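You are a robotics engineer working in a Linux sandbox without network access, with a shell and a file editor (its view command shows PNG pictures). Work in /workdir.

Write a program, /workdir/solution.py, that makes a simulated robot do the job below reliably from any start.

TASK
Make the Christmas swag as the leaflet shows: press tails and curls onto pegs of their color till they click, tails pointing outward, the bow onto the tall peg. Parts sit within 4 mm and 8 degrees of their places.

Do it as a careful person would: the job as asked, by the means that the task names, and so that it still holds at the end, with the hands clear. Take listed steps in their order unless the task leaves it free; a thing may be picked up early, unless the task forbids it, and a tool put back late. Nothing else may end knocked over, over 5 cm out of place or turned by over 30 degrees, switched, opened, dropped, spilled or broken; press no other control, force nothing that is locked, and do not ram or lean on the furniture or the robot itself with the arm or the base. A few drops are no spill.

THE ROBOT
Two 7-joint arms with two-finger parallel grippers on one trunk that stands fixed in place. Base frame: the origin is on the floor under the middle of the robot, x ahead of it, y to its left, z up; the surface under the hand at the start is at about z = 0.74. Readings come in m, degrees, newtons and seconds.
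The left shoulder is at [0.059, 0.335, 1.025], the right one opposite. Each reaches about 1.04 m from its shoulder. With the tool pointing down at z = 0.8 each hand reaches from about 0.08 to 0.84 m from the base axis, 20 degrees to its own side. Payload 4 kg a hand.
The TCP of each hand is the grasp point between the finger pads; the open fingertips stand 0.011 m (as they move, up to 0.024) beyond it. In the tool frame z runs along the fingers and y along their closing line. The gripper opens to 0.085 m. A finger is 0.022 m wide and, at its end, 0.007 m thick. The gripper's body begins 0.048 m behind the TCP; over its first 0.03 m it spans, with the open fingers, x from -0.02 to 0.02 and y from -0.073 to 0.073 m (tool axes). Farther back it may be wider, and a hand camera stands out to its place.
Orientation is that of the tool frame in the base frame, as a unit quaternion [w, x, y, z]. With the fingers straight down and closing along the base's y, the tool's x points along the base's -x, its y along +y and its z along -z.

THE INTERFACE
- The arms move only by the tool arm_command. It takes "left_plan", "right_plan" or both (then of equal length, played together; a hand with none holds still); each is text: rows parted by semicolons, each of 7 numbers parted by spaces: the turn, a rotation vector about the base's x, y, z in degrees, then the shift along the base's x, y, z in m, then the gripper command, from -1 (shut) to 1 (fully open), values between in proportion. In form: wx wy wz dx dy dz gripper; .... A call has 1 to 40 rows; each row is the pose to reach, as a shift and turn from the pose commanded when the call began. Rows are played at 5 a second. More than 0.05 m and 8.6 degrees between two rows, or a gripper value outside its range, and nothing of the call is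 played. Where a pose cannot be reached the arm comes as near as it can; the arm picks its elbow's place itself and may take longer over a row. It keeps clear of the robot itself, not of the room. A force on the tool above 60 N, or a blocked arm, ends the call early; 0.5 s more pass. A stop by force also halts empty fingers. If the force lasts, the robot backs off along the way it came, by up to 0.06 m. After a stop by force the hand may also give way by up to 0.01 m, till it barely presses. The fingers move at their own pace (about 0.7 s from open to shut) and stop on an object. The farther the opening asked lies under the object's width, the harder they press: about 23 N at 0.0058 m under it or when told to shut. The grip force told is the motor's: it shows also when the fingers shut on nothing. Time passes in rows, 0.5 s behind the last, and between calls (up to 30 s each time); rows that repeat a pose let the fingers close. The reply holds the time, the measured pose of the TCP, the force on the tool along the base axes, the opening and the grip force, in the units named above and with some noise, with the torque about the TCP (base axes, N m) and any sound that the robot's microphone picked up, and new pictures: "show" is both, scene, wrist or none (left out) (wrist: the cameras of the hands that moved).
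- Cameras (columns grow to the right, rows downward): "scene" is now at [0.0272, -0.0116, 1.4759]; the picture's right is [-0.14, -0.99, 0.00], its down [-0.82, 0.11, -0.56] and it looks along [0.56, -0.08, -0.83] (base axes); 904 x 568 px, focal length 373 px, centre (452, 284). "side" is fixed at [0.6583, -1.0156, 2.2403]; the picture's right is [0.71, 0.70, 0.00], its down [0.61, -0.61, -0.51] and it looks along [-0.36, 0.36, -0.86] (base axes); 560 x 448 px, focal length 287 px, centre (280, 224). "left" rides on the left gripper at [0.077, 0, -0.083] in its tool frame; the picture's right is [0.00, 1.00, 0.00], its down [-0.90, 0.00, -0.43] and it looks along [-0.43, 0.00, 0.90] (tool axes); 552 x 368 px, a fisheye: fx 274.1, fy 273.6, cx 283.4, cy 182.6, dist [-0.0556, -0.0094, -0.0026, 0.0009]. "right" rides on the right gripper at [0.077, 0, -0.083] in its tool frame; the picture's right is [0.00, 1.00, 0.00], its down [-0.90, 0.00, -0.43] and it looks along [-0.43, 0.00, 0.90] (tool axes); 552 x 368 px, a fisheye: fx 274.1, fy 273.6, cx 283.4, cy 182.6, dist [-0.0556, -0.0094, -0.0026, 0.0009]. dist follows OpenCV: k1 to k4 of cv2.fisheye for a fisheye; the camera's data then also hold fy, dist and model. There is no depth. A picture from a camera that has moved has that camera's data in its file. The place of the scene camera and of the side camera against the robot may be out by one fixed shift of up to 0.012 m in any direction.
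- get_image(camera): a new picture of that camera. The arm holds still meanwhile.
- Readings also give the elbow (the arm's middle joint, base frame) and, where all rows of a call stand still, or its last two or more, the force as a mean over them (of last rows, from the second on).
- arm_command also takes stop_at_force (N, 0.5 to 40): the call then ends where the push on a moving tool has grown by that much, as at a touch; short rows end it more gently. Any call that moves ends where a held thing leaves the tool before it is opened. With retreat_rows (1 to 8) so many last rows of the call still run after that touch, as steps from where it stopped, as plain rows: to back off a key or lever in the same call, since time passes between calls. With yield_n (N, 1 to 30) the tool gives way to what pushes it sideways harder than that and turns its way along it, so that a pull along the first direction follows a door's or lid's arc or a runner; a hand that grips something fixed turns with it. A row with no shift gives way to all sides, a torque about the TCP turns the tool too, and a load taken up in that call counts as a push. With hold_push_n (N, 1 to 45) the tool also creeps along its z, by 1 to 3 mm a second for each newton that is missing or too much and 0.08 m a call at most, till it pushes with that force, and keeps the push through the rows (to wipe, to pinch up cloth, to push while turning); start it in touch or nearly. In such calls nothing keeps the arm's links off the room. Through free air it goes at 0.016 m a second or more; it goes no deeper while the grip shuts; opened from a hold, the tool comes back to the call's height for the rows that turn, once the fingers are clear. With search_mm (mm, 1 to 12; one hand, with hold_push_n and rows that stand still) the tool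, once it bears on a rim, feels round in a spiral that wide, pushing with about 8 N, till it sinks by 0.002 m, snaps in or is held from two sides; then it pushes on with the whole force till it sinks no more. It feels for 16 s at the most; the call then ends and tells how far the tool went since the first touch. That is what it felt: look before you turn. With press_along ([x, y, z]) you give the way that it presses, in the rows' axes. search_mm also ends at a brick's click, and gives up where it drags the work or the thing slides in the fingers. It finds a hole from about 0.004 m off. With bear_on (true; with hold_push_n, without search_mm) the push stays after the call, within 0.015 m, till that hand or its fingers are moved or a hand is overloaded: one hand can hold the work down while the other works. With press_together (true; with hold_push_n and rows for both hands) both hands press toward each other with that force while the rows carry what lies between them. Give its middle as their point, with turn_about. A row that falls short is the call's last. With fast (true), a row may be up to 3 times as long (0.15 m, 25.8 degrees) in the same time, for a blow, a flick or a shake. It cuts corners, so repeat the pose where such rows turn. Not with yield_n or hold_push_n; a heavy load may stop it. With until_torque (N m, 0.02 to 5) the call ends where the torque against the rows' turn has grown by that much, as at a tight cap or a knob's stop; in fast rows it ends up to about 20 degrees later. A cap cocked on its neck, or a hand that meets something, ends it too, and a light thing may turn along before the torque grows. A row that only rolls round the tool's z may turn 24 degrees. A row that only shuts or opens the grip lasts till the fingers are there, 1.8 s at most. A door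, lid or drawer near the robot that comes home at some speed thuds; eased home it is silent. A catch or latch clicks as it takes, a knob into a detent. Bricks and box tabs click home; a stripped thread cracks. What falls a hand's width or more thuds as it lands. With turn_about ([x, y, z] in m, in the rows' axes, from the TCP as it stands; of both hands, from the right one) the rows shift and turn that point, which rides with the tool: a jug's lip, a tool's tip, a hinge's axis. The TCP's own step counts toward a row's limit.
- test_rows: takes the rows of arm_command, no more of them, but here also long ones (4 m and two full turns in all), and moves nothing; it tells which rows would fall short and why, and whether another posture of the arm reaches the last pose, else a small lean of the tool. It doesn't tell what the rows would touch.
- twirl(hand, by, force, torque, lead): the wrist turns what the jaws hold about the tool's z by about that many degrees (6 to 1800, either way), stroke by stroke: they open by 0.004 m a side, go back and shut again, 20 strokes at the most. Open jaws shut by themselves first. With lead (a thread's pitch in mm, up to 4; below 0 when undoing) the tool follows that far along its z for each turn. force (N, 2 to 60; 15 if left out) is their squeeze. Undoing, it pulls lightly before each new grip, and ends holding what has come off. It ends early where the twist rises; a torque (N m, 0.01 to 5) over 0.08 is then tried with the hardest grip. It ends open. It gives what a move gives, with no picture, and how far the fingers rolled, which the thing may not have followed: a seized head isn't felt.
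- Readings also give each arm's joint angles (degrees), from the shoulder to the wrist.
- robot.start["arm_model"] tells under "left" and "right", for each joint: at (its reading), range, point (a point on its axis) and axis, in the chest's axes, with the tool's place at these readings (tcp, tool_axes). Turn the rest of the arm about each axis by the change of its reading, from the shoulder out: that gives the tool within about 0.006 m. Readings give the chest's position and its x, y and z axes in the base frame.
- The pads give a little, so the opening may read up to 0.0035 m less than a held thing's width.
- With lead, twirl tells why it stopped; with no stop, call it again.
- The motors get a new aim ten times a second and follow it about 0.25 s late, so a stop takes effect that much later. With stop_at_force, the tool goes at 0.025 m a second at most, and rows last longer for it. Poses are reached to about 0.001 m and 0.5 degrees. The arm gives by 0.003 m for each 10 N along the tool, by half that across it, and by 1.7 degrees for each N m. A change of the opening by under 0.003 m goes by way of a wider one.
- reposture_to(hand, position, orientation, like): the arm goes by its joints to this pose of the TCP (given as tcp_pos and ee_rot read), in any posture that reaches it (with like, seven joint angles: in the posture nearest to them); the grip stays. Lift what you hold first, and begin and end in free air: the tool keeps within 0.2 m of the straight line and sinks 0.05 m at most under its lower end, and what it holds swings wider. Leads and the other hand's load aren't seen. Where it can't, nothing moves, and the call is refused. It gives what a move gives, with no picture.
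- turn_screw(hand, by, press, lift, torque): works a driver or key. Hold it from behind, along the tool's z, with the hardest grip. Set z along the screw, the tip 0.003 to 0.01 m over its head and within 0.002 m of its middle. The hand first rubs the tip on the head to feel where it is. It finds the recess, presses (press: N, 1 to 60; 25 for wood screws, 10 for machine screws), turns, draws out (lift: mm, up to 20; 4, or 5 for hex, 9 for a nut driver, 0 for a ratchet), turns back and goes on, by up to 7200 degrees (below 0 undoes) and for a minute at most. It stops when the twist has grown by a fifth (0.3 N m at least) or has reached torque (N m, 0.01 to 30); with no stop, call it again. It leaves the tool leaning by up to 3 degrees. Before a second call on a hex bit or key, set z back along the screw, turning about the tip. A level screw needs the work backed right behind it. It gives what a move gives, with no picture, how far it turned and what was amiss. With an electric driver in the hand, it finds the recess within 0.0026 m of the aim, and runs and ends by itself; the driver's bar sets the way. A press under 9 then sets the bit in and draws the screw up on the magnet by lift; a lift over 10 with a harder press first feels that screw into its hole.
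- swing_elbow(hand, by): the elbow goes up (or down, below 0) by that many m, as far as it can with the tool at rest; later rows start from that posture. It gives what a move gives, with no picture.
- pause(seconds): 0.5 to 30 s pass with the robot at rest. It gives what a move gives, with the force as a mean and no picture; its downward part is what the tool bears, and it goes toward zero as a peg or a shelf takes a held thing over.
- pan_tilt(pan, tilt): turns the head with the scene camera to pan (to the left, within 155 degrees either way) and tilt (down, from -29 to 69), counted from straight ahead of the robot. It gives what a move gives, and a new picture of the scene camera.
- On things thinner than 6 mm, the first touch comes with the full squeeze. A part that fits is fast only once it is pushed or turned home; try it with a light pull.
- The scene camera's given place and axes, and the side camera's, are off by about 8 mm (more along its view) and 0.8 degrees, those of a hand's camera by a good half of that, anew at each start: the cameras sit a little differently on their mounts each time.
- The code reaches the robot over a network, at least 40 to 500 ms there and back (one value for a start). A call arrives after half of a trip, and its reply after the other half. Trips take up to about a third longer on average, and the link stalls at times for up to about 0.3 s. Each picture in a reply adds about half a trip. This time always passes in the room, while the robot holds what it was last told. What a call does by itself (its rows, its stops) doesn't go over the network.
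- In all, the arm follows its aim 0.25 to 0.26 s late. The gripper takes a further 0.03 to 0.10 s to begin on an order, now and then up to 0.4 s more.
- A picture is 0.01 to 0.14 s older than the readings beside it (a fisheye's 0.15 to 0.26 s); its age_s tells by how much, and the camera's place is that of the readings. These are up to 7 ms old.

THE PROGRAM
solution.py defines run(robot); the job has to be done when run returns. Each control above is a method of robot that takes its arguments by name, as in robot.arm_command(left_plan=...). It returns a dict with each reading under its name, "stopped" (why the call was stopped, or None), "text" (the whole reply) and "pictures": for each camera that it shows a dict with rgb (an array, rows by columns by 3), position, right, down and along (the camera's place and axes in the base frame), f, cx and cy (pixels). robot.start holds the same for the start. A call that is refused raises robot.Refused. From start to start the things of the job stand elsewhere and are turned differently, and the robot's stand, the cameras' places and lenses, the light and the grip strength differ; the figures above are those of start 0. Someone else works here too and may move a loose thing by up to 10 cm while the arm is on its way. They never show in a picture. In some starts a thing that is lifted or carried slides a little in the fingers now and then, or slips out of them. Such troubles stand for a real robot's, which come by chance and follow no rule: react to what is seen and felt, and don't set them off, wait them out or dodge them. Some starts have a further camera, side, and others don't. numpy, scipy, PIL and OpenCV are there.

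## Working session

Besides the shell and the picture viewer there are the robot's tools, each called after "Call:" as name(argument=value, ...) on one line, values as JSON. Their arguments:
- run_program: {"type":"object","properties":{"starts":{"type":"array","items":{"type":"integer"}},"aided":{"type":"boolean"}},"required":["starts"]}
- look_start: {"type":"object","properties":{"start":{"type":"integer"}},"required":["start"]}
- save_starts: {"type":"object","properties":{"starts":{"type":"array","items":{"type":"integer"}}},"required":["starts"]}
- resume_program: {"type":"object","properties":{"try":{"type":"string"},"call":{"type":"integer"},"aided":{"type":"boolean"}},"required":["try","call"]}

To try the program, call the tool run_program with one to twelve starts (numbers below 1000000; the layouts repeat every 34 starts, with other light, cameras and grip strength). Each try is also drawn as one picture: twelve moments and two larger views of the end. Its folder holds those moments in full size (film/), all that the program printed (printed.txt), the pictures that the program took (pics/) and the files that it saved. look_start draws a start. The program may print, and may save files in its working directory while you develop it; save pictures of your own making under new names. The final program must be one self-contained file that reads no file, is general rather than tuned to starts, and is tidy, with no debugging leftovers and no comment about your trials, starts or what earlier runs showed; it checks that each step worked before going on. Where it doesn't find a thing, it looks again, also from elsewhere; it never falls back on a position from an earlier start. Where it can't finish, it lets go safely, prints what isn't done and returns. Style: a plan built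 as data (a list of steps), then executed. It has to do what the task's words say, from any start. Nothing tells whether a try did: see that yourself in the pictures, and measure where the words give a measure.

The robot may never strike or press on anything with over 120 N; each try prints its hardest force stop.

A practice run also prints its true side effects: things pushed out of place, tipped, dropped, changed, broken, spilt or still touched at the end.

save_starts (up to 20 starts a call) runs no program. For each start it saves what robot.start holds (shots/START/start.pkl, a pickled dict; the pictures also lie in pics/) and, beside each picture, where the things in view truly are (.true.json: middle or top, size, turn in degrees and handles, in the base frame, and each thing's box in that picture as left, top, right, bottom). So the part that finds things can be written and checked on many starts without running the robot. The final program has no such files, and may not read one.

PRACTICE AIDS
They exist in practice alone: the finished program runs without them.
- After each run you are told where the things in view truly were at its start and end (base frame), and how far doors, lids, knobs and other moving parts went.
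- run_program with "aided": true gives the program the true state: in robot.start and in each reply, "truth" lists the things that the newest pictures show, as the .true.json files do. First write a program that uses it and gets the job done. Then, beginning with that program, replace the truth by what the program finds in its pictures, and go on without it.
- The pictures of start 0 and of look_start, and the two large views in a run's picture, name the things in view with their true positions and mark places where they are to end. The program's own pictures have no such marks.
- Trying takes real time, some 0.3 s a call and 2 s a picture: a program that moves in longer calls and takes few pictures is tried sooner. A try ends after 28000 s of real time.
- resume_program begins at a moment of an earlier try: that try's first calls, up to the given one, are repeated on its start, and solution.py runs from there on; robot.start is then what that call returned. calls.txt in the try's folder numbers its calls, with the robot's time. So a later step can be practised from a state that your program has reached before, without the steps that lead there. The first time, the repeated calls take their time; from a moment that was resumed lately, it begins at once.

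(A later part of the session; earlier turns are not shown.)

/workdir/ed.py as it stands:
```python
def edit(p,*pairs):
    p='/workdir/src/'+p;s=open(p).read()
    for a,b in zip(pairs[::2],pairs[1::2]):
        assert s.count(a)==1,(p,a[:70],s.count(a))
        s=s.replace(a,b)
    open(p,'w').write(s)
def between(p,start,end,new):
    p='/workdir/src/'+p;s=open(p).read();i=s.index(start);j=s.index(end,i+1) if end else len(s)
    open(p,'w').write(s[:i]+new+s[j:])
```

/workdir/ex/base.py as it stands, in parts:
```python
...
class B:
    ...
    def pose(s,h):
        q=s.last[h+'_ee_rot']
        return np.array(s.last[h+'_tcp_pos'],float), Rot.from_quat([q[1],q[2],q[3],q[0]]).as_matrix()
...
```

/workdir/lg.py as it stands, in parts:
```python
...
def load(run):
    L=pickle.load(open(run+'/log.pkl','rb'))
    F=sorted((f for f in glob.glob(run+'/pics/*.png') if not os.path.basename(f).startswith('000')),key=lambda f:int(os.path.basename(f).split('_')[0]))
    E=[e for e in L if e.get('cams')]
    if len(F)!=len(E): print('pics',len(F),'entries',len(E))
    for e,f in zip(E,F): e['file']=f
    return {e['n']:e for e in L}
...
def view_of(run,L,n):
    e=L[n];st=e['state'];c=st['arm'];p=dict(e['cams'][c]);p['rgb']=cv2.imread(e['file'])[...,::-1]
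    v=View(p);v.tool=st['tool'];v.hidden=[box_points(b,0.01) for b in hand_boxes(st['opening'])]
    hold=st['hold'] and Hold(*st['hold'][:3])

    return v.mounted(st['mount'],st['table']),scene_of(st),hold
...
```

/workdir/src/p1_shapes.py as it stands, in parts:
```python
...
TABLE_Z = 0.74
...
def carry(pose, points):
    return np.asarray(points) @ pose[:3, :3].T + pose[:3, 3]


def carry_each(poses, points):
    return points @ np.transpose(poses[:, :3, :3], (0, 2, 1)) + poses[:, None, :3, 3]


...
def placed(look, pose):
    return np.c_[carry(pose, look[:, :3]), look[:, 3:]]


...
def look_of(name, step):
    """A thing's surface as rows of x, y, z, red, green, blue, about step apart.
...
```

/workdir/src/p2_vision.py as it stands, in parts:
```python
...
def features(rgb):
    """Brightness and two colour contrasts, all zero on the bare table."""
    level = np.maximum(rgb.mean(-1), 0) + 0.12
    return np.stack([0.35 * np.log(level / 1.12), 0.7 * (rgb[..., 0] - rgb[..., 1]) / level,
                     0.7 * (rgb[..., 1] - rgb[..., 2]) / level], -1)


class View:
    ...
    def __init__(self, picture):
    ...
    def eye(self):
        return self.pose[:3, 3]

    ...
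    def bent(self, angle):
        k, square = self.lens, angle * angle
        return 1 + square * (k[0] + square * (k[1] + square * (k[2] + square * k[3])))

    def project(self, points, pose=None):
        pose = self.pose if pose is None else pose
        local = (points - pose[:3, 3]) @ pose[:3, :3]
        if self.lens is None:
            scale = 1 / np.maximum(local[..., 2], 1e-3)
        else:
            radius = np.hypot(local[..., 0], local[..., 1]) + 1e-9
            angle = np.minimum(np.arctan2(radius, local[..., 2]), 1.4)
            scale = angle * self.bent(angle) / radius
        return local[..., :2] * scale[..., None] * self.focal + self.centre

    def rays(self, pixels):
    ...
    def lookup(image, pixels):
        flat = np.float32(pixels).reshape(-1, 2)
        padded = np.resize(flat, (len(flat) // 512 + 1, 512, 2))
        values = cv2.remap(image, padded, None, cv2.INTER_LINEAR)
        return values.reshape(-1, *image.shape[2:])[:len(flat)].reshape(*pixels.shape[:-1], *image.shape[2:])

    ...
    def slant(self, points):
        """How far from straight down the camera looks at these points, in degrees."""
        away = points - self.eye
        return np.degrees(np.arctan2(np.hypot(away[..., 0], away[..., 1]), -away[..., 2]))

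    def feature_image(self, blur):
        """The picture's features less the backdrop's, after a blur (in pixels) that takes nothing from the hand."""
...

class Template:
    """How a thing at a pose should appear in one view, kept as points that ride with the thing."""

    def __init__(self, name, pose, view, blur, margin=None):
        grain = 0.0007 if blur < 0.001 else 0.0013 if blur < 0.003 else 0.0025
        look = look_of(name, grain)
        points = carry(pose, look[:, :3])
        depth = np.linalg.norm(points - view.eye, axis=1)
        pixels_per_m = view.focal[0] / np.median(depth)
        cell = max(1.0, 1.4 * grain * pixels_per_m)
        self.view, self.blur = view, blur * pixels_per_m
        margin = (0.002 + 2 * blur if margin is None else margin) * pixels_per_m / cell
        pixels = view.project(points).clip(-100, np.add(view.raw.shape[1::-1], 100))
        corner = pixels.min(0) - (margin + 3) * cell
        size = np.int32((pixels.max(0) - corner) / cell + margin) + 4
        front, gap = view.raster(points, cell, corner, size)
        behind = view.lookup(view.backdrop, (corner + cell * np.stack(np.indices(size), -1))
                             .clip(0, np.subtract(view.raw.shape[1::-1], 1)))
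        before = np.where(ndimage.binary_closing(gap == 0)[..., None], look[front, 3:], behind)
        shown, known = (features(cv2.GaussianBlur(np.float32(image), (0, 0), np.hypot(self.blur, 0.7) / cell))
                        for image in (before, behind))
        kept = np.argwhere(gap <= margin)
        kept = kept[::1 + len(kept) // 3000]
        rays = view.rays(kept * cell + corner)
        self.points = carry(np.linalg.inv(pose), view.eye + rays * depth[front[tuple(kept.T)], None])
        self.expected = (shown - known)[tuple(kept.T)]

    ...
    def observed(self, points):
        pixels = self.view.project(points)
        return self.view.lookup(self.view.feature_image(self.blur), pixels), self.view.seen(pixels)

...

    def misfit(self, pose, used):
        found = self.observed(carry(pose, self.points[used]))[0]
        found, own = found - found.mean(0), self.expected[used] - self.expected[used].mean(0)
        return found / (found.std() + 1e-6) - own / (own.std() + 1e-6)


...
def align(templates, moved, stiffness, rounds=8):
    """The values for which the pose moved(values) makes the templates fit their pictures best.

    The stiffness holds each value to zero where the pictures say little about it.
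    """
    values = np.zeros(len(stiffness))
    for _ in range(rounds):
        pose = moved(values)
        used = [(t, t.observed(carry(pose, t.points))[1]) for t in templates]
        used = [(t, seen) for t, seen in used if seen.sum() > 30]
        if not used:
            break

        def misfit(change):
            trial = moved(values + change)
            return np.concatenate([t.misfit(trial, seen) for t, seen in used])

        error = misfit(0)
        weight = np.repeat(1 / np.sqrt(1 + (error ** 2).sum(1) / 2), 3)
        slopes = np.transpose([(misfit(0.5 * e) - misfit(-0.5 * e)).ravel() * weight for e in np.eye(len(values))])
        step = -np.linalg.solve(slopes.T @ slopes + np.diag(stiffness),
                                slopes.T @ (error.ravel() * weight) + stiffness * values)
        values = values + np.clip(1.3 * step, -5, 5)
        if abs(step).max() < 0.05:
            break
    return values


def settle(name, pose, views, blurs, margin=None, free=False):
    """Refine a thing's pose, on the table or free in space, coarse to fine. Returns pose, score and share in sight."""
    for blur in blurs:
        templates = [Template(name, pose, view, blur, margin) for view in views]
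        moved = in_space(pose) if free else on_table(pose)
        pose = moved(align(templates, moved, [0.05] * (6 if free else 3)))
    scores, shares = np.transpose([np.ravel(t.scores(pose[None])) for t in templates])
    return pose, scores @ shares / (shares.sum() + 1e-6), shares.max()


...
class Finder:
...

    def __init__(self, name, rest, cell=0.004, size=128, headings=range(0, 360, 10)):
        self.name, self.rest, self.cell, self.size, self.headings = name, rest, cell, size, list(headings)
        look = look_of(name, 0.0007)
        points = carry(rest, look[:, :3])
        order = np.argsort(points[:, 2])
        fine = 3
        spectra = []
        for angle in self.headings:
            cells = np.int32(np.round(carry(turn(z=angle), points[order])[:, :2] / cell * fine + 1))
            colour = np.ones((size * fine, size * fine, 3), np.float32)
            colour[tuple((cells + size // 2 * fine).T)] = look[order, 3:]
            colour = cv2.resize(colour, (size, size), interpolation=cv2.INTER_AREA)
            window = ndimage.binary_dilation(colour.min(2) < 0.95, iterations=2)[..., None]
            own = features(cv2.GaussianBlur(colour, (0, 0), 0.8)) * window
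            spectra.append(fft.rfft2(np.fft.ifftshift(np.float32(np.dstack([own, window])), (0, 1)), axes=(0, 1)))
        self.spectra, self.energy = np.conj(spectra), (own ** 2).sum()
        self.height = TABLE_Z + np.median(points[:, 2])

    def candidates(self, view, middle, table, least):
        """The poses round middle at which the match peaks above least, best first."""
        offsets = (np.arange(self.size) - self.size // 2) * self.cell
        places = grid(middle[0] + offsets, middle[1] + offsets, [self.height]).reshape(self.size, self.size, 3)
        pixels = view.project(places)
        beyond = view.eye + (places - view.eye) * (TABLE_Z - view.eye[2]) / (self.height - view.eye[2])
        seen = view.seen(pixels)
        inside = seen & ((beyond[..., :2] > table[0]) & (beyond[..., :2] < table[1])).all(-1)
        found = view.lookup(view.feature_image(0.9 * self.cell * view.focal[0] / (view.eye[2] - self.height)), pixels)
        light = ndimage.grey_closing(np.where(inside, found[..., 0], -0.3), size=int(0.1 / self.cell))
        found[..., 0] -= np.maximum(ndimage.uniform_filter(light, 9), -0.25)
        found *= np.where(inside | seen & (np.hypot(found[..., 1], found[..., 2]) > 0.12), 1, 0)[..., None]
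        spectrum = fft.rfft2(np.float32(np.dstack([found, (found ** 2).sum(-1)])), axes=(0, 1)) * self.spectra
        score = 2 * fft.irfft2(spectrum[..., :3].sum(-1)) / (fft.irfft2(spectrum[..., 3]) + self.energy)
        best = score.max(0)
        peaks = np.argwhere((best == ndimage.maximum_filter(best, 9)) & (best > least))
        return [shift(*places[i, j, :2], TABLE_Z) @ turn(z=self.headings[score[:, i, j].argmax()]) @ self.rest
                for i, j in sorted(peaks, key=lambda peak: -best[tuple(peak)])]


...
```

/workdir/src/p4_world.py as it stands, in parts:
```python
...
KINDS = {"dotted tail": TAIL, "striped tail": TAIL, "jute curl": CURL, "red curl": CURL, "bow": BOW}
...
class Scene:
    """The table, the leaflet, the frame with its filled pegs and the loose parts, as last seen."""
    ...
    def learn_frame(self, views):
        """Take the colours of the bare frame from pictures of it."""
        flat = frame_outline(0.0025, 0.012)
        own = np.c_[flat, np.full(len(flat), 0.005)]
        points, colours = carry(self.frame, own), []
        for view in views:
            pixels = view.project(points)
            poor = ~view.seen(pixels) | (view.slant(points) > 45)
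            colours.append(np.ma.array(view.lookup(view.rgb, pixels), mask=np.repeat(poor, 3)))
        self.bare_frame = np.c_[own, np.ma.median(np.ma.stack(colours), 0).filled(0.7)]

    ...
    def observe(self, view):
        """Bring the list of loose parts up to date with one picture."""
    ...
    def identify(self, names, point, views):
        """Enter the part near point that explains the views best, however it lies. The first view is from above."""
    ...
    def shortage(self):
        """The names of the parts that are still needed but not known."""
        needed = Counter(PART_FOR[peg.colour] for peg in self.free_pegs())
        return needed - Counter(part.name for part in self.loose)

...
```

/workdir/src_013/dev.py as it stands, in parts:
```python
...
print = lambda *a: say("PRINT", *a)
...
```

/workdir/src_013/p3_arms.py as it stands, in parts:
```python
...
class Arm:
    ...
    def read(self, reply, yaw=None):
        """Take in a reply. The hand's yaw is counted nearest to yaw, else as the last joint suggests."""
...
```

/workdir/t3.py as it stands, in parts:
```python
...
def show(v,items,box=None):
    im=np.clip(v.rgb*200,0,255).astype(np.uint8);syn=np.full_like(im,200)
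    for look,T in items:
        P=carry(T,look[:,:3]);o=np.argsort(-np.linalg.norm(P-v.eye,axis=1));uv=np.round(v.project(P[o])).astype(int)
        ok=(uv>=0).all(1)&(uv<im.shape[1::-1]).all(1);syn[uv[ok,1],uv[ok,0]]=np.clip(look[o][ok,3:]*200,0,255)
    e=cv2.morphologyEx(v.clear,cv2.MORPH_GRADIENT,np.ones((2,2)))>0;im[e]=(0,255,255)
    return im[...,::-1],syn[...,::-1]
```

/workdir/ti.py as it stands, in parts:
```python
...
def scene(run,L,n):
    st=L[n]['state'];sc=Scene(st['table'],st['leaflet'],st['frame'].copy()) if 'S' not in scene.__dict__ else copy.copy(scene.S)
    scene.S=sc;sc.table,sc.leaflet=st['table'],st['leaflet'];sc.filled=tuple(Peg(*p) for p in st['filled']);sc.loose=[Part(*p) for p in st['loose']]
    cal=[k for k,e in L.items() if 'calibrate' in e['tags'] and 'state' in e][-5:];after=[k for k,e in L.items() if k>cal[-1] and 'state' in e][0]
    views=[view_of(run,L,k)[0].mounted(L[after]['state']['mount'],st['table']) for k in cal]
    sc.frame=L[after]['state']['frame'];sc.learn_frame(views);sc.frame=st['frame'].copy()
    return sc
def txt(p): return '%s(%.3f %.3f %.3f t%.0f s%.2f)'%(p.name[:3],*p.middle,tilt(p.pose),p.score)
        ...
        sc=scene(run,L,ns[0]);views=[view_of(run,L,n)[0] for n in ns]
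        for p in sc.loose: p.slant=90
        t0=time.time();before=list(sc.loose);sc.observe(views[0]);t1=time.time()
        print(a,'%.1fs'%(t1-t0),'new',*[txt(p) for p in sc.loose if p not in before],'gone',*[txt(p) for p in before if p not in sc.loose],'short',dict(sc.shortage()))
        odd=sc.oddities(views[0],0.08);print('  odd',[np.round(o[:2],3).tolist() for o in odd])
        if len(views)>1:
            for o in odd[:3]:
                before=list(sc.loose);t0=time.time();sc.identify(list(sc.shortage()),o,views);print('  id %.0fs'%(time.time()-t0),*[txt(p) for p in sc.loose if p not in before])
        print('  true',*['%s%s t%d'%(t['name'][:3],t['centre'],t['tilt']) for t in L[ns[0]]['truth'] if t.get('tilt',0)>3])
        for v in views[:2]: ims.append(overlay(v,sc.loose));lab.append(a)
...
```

View /workdir/v/a.png

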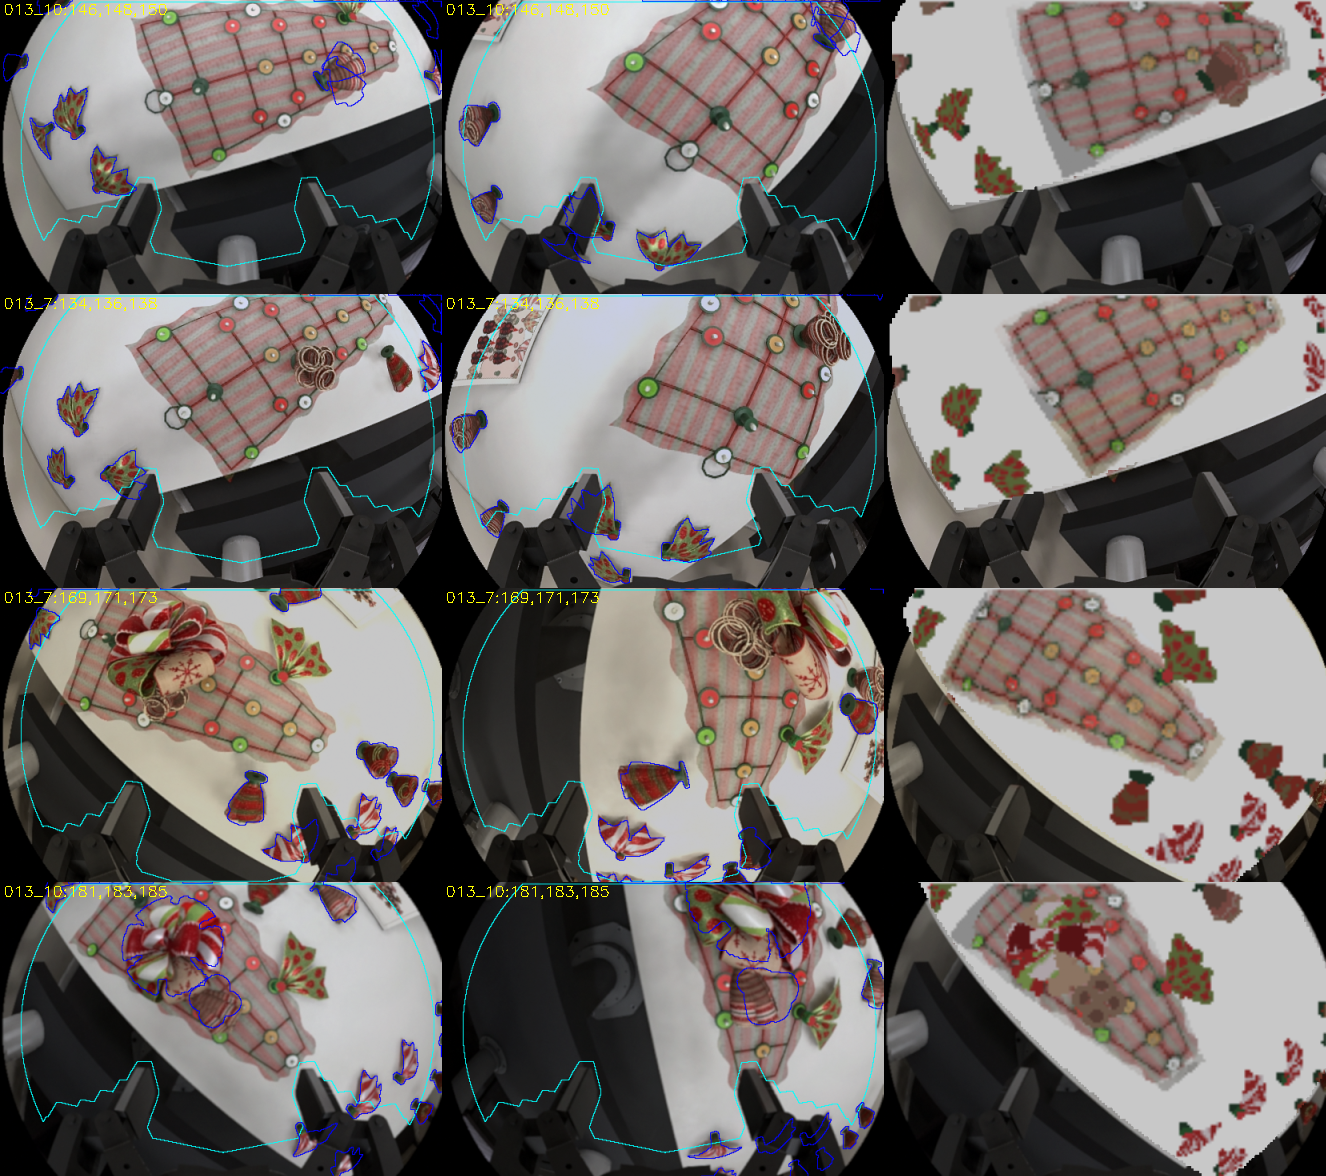

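```bash
cd /workdir && cat > pf.py <<'E'
from ti import *
import cProfile,pstats
run='runs/013_start7';L=load(run);sc=scene(run,L,169);views=[view_of(run,L,n)[0] for n in (169,171,173)]
sc.frame=settle((),sc.frame,views,(0.008,0.004,0.002))[0]
sc.observe(views[0])
pr=cProfile.Profile();pr.enable()
sc.observe(views[0]);sc.identify(['bow'],np.array([0.5,0.15,0.765]),views);sc.identify(['jute curl'],np.array([0.44,0.11,0.765]),views)
pr.disable();print(*[txt(p) for p in sc.loose[-3:]])
s=pstats.Stats(pr);
rows=sorted(s.stats.items(),key=lambda kv:-kv[1][2])[:14]
for k,v in rows: print(k[2][:50],v[1],'%.2f %.2f'%(v[2],v[3]))
print()
for k,v in s.stats.items():
    if k[2] in('observe','identify','settle','align','candidates','__init__','raster','against','scores') and 'src' in k[0]: print(k[1],k[2],v[1],'%.2f'%v[3])
for n in KINDS: print(n,[len(look_of(n,s)) for s in(0.0007,0.0013,0.0025)])
E
python3 pf.py; nproc; env | grep -i thread
```

```text
jut(0.799 0.493 0.785 t0 s0.85) jut(0.709 0.689 0.785 t0 s0.84) red(0.387 -0.094 0.766 t90 s0.84)
__init__ 37 25.38 33.46
project 20804 5.58 6.49
<method 'reduce' of 'numpy.ufunc' objects> 121971 5.58 5.58
carry 25078 5.04 5.06
misfit 17707 4.79 22.63
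<remap> 40206 3.46 3.46
<GaussianBlur> 2418 1.85 1.85
_var 35414 1.59 2.68
bent 24444 1.03 1.03
lookup 40206 1.01 6.25
_mean 38612 0.95 4.17
raster 455 0.90 2.30
resize 40206 0.80 1.51
<genexpr> 192 0.68 3.45

227 align 132 29.09
295 candidates 46 1.44
277 __init__ 37 33.46
297 identify 2 63.71
195 scores 315 2.86
255 settle 60 32.39
85 against 8 0.45
75 raster 455 2.30
161 __init__ 447 5.21
261 observe 1 9.18
dotted tail [16874, 5084, 1454]
striped tail [16941, 5101, 1461]
jute curl [86139, 26756, 7991]
red curl [86139, 26756, 7991]
bow [47343, 13890, 3840]
2
```

```bash
cd /workdir && python3 - <<'E'
from ed import *
between('p2_vision.py','    def __init__(self, name, rest, cell=0.004','    def candidates(','''    def __init__(self, name, rest, cell=0.004, size=128, headings=range(0, 360, 10)):
        self.name, self.rest, self.cell, self.size, self.headings = name, rest, cell, size, list(headings)
        look = placed(look_of(name, 0.0013), rest)
        look = look[np.argsort(look[:, 2])]
        above = np.ones((2 * size, 2 * size, 3), np.float32)
        above[tuple(np.int32(2 * look[:, :2] / cell + size + 0.5).T)] = look[:, 3:]
        own = features(cv2.GaussianBlur(above, (0, 0), 1.7))
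        own = np.dstack([own, ndimage.binary_dilation(above.min(2) < 0.95, iterations=4)]).astype(np.float32)
        turned = []
        for angle in self.headings:
            warp = cv2.getRotationMatrix2D((size, size), angle, 0.5) - [[0, 0, size // 2], [0, 0, size // 2]]
            turned.append(cv2.warpAffine(own, warp, (size, size)))
        self.spectra = np.conj(fft.rfft2(np.fft.ifftshift(turned, (1, 2)), axes=(1, 2)))
        self.energy, self.height = (turned[0][..., :3] ** 2).sum(), TABLE_Z + np.median(look[:, 2])

''')
edit('p2_vision.py','kept = kept[::1 + len(kept) // 3000]','kept = kept[::1 + len(kept) // (3000 if blur < 0.0015 else 1000)]',
'''    def misfit(self, pose, used):
        found = self.observed(carry(pose, self.points[used]))[0]
        found, own = found - found.mean(0), self.expected[used] - self.expected[used].mean(0)
        return found / (found.std() + 1e-6) - own / (own.std() + 1e-6)
''','''    def misfits(self, poses):
        """For each pose, the differences between picture and template where the first pose leaves it in sight."""
        used = self.observed(carry(poses[0], self.points))[1]
        if used.sum() < 30:
            return np.empty((len(poses), 0, 3))
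        pixels = self.view.project(np.float32(carry_each(poses, self.points[used])))
        found = self.view.lookup(self.view.feature_image(self.blur), pixels)
        return standardised(found) - standardised(self.expected[None, used])
''','''class Template:''','''def standardised(samples):
    samples = samples - np.einsum("npc->nc", samples)[:, None] / samples.shape[1]
    return samples / (np.sqrt(np.einsum("npc,npc->n", samples, samples) / samples[0].size)[:, None, None] + 1e-6)


class Template:''')
between('p2_vision.py','    values = np.zeros(len(stiffness))\n','def settle(','''    values, probes = np.zeros(len(stiffness)), 0.5 * np.eye(len(stiffness))
    for _ in range(rounds):
        poses = np.array([moved(trial) for trial in [values, *(values + probes), *(values - probes)]])
        error, *others = np.concatenate([template.misfits(poses) for template in templates], 1)
        weight = 1 / np.sqrt(1 + (error ** 2).sum(1, keepdims=True) / 2)
        slopes = (np.subtract(others[:len(values)], others[len(values):]) * weight).reshape(len(values), -1)
        step = -np.linalg.solve(slopes @ slopes.T + np.diag(stiffness),
                                slopes @ (error * weight).ravel() + stiffness * values)
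        values = values + np.clip(1.3 * step, -5, 5)
        if abs(step).max() < 0.1:
            break
    return values


''')
edit('p2_vision.py','''        local = (points - pose[:3, 3]) @ pose[:3, :3]
        if self.lens is None:
            scale = 1 / np.maximum(local[..., 2], 1e-3)
        else:
            radius = np.hypot(local[..., 0], local[..., 1]) + 1e-9
            angle = np.minimum(np.arctan2(radius, local[..., 2]), 1.4)
            scale = angle * self.bent(angle) / radius
        return local[..., :2] * scale[..., None] * self.focal + self.centre
''','''        x, y, z = pose[:3, :3].T @ np.reshape(points, (-1, 3)).T - (pose[:3, 3] @ pose[:3, :3])[:, None]
        if self.lens is None:
            scale = 1 / np.maximum(z, 1e-3)
        else:
            radius = np.sqrt(x * x + y * y) + 1e-9
            angle = np.minimum(np.arctan2(radius, z), 1.4)
            scale = angle * self.bent(angle) / radius
        pixels = [across * scale * focal + centre for across, focal, centre in zip((x, y), self.focal, self.centre)]
        return np.stack(pixels, -1).reshape(*np.shape(points)[:-1], 2)
''','self.view.project(np.float32(carry_each(poses, self.points[used])))','self.view.project(carry_each(poses, self.points[used]))')
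edit('p1_shapes.py','''    return points @ np.transpose(poses[:, :3, :3], (0, 2, 1)) + poses[:, None, :3, 3]''','''    return (poses[:, :3, :3] @ points.T + poses[:, :3, 3:]).swapaxes(1, 2)''')
edit('p4_world.py','(view.slant(points) > 45)','(view.slant(points) > 55)')
E
python3 pf.py | head -32; python3 - <<'E'
import numpy as np
print(np.__config__.show.__name__)
from threadpoolctl import threadpool_info
print(threadpool_info())
E
```

```text
jut(0.799 0.493 0.785 t0 s0.85) jut(0.709 0.689 0.785 t0 s0.84) red(0.387 -0.094 0.766 t90 s0.84)
<method 'reduce' of 'numpy.ufunc' objects> 11590 2.06 2.06
<GaussianBlur> 1122 1.40 1.40
project 4612 1.20 1.92
raster 459 0.78 1.72
<remap> 6163 0.75 0.75
<genexpr> 183 0.53 2.75
bent 8284 0.38 0.38
carry 6013 0.37 0.38
align 136 0.36 6.33
features 1061 0.36 1.37
stack 6178 0.36 0.38
standardised 3294 0.35 0.54
__init__ 451 0.33 4.03
<built-in method scipy.fft._pocketfft.pypocketfft. 92 0.33 0.33

297 identify 2 11.82
237 align 136 6.33
261 observe 1 3.46
256 settle 62 8.88
293 candidates 46 1.29
85 against 8 0.31
201 scores 317 1.87
75 raster 459 1.72
278 __init__ 37 1.14
167 __init__ 451 4.03
dotted tail [16874, 5084, 1454]
striped tail [16941, 5101, 1461]
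jute curl [86139, 26756, 7991]
red curl [86139, 26756, 7991]
bow [47343, 13890, 3840]
showTraceback (most recent call last):
  File "<stdin>", line 3, in <module>
ModuleNotFoundError: No module named 'threadpoolctl'
```

```bash
cd /workdir && python3 - <<'E'
s=open('ti.py').read()
s=s.replace("        for p in sc.loose: p.slant=90\n","""        for p in sc.loose: p.slant=90
        f,q,sh=settle(sc.filled,sc.frame,views,(0.008,0.004,0.002))
        if sh>0.3: sc.frame=f
        def enter(seen,apart,sc=sc):
            if len(apart)>4: print('     best',txt(seen))
            Scene.enter(sc,seen,apart)
""").replace("""            for o in odd[:3]:
                before=list(sc.loose);t0=time.time();sc.identify(list(sc.shortage()),o,views);""","""            sc.enter=enter
            for o in odd[:2]:
                sc.loose=[p for p in sc.loose if np.hypot(*(p.middle-o)[:2])>0.04]
                before=list(sc.loose);t0=time.time();sc.identify(list(sc.shortage()),o,views);""").replace("        print('  true'","        sc.__dict__.pop('enter',0);print('  true'")
open('ti.py','w').write(s)
E
python3 ti.py 013_10:146,148,150 013_7:134,136,138 013_7:169,171,173 013_10:181,183,185
```

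```text
013_10:146,148,150 1.1s new jut(0.416 0.048 0.766 t90 s0.72) gone short {'jute curl': 1, 'red curl': 1}
  odd [[0.384, 0.033], [0.519, 0.193], [0.324, 0.308], [0.504, 0.128], [0.494, 0.013], [0.444, 0.283], [0.379, 0.128]]
     best jut(0.411 0.051 0.778 t86 s0.88)
  id 6s jut(0.411 0.051 0.778 t86 s0.88)
     best jut(0.473 0.198 0.839 t9 s0.10)
  id 5s
  true jut[0.657, 0.047, 0.765] t90 jut[0.405, 0.056, 0.771] t90 red[0.485, 0.481, 0.025] t90
013_7:134,136,138 0.6s new gone short {'jute curl': 2, 'red curl': 1}
  odd [[0.418, 0.096], [0.528, 0.191], [0.533, 0.126], [0.328, 0.281]]
     best jut(0.436 0.097 0.794 t19 s0.66)
  id 6s jut(0.436 0.097 0.794 t19 s0.66)
  id 2s
  true
013_7:169,171,173 2.8s new red(0.387 -0.094 0.766 t90 s0.84) gone short {'jute curl': 2, 'red curl': 1, 'bow': 1}
  odd [[0.675, 0.086], [0.475, 0.226], [0.545, 0.156], [0.4, 0.186], [0.555, 0.006], [0.385, -0.099]]
     best red(0.686 0.080 0.766 t90 s0.87)
  id 8s red(0.686 0.080 0.766 t90 s0.87)
     best bow(0.488 0.155 0.818 t34 s0.47)
  id 9s
  true red[0.682, 0.08, 0.765] t90
013_10:181,183,185 3.5s new jut(0.685 0.043 0.766 t90 s0.82) jut(0.414 0.054 0.785 t0 s0.73) bow(0.427 0.163 0.790 t0 s0.61) gone jut(0.666 0.006 0.785 t0 s0.57) short {'red curl': 2}
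  odd [[0.492, 0.147], [0.587, 0.127], [0.372, 0.182], [0.367, 0.127], [0.387, 0.017], [0.497, 0.007]]
     best red(0.432 0.134 0.807 t49 s0.43)
  id 5s
     best red(0.585 0.128 0.785 t0 s0.00)
  id 4s
  true jut[0.684, 0.05, 0.765] t90 jut[0.405, 0.053, 0.77] t82 red[0.485, 0.481, 0.025] t90
```

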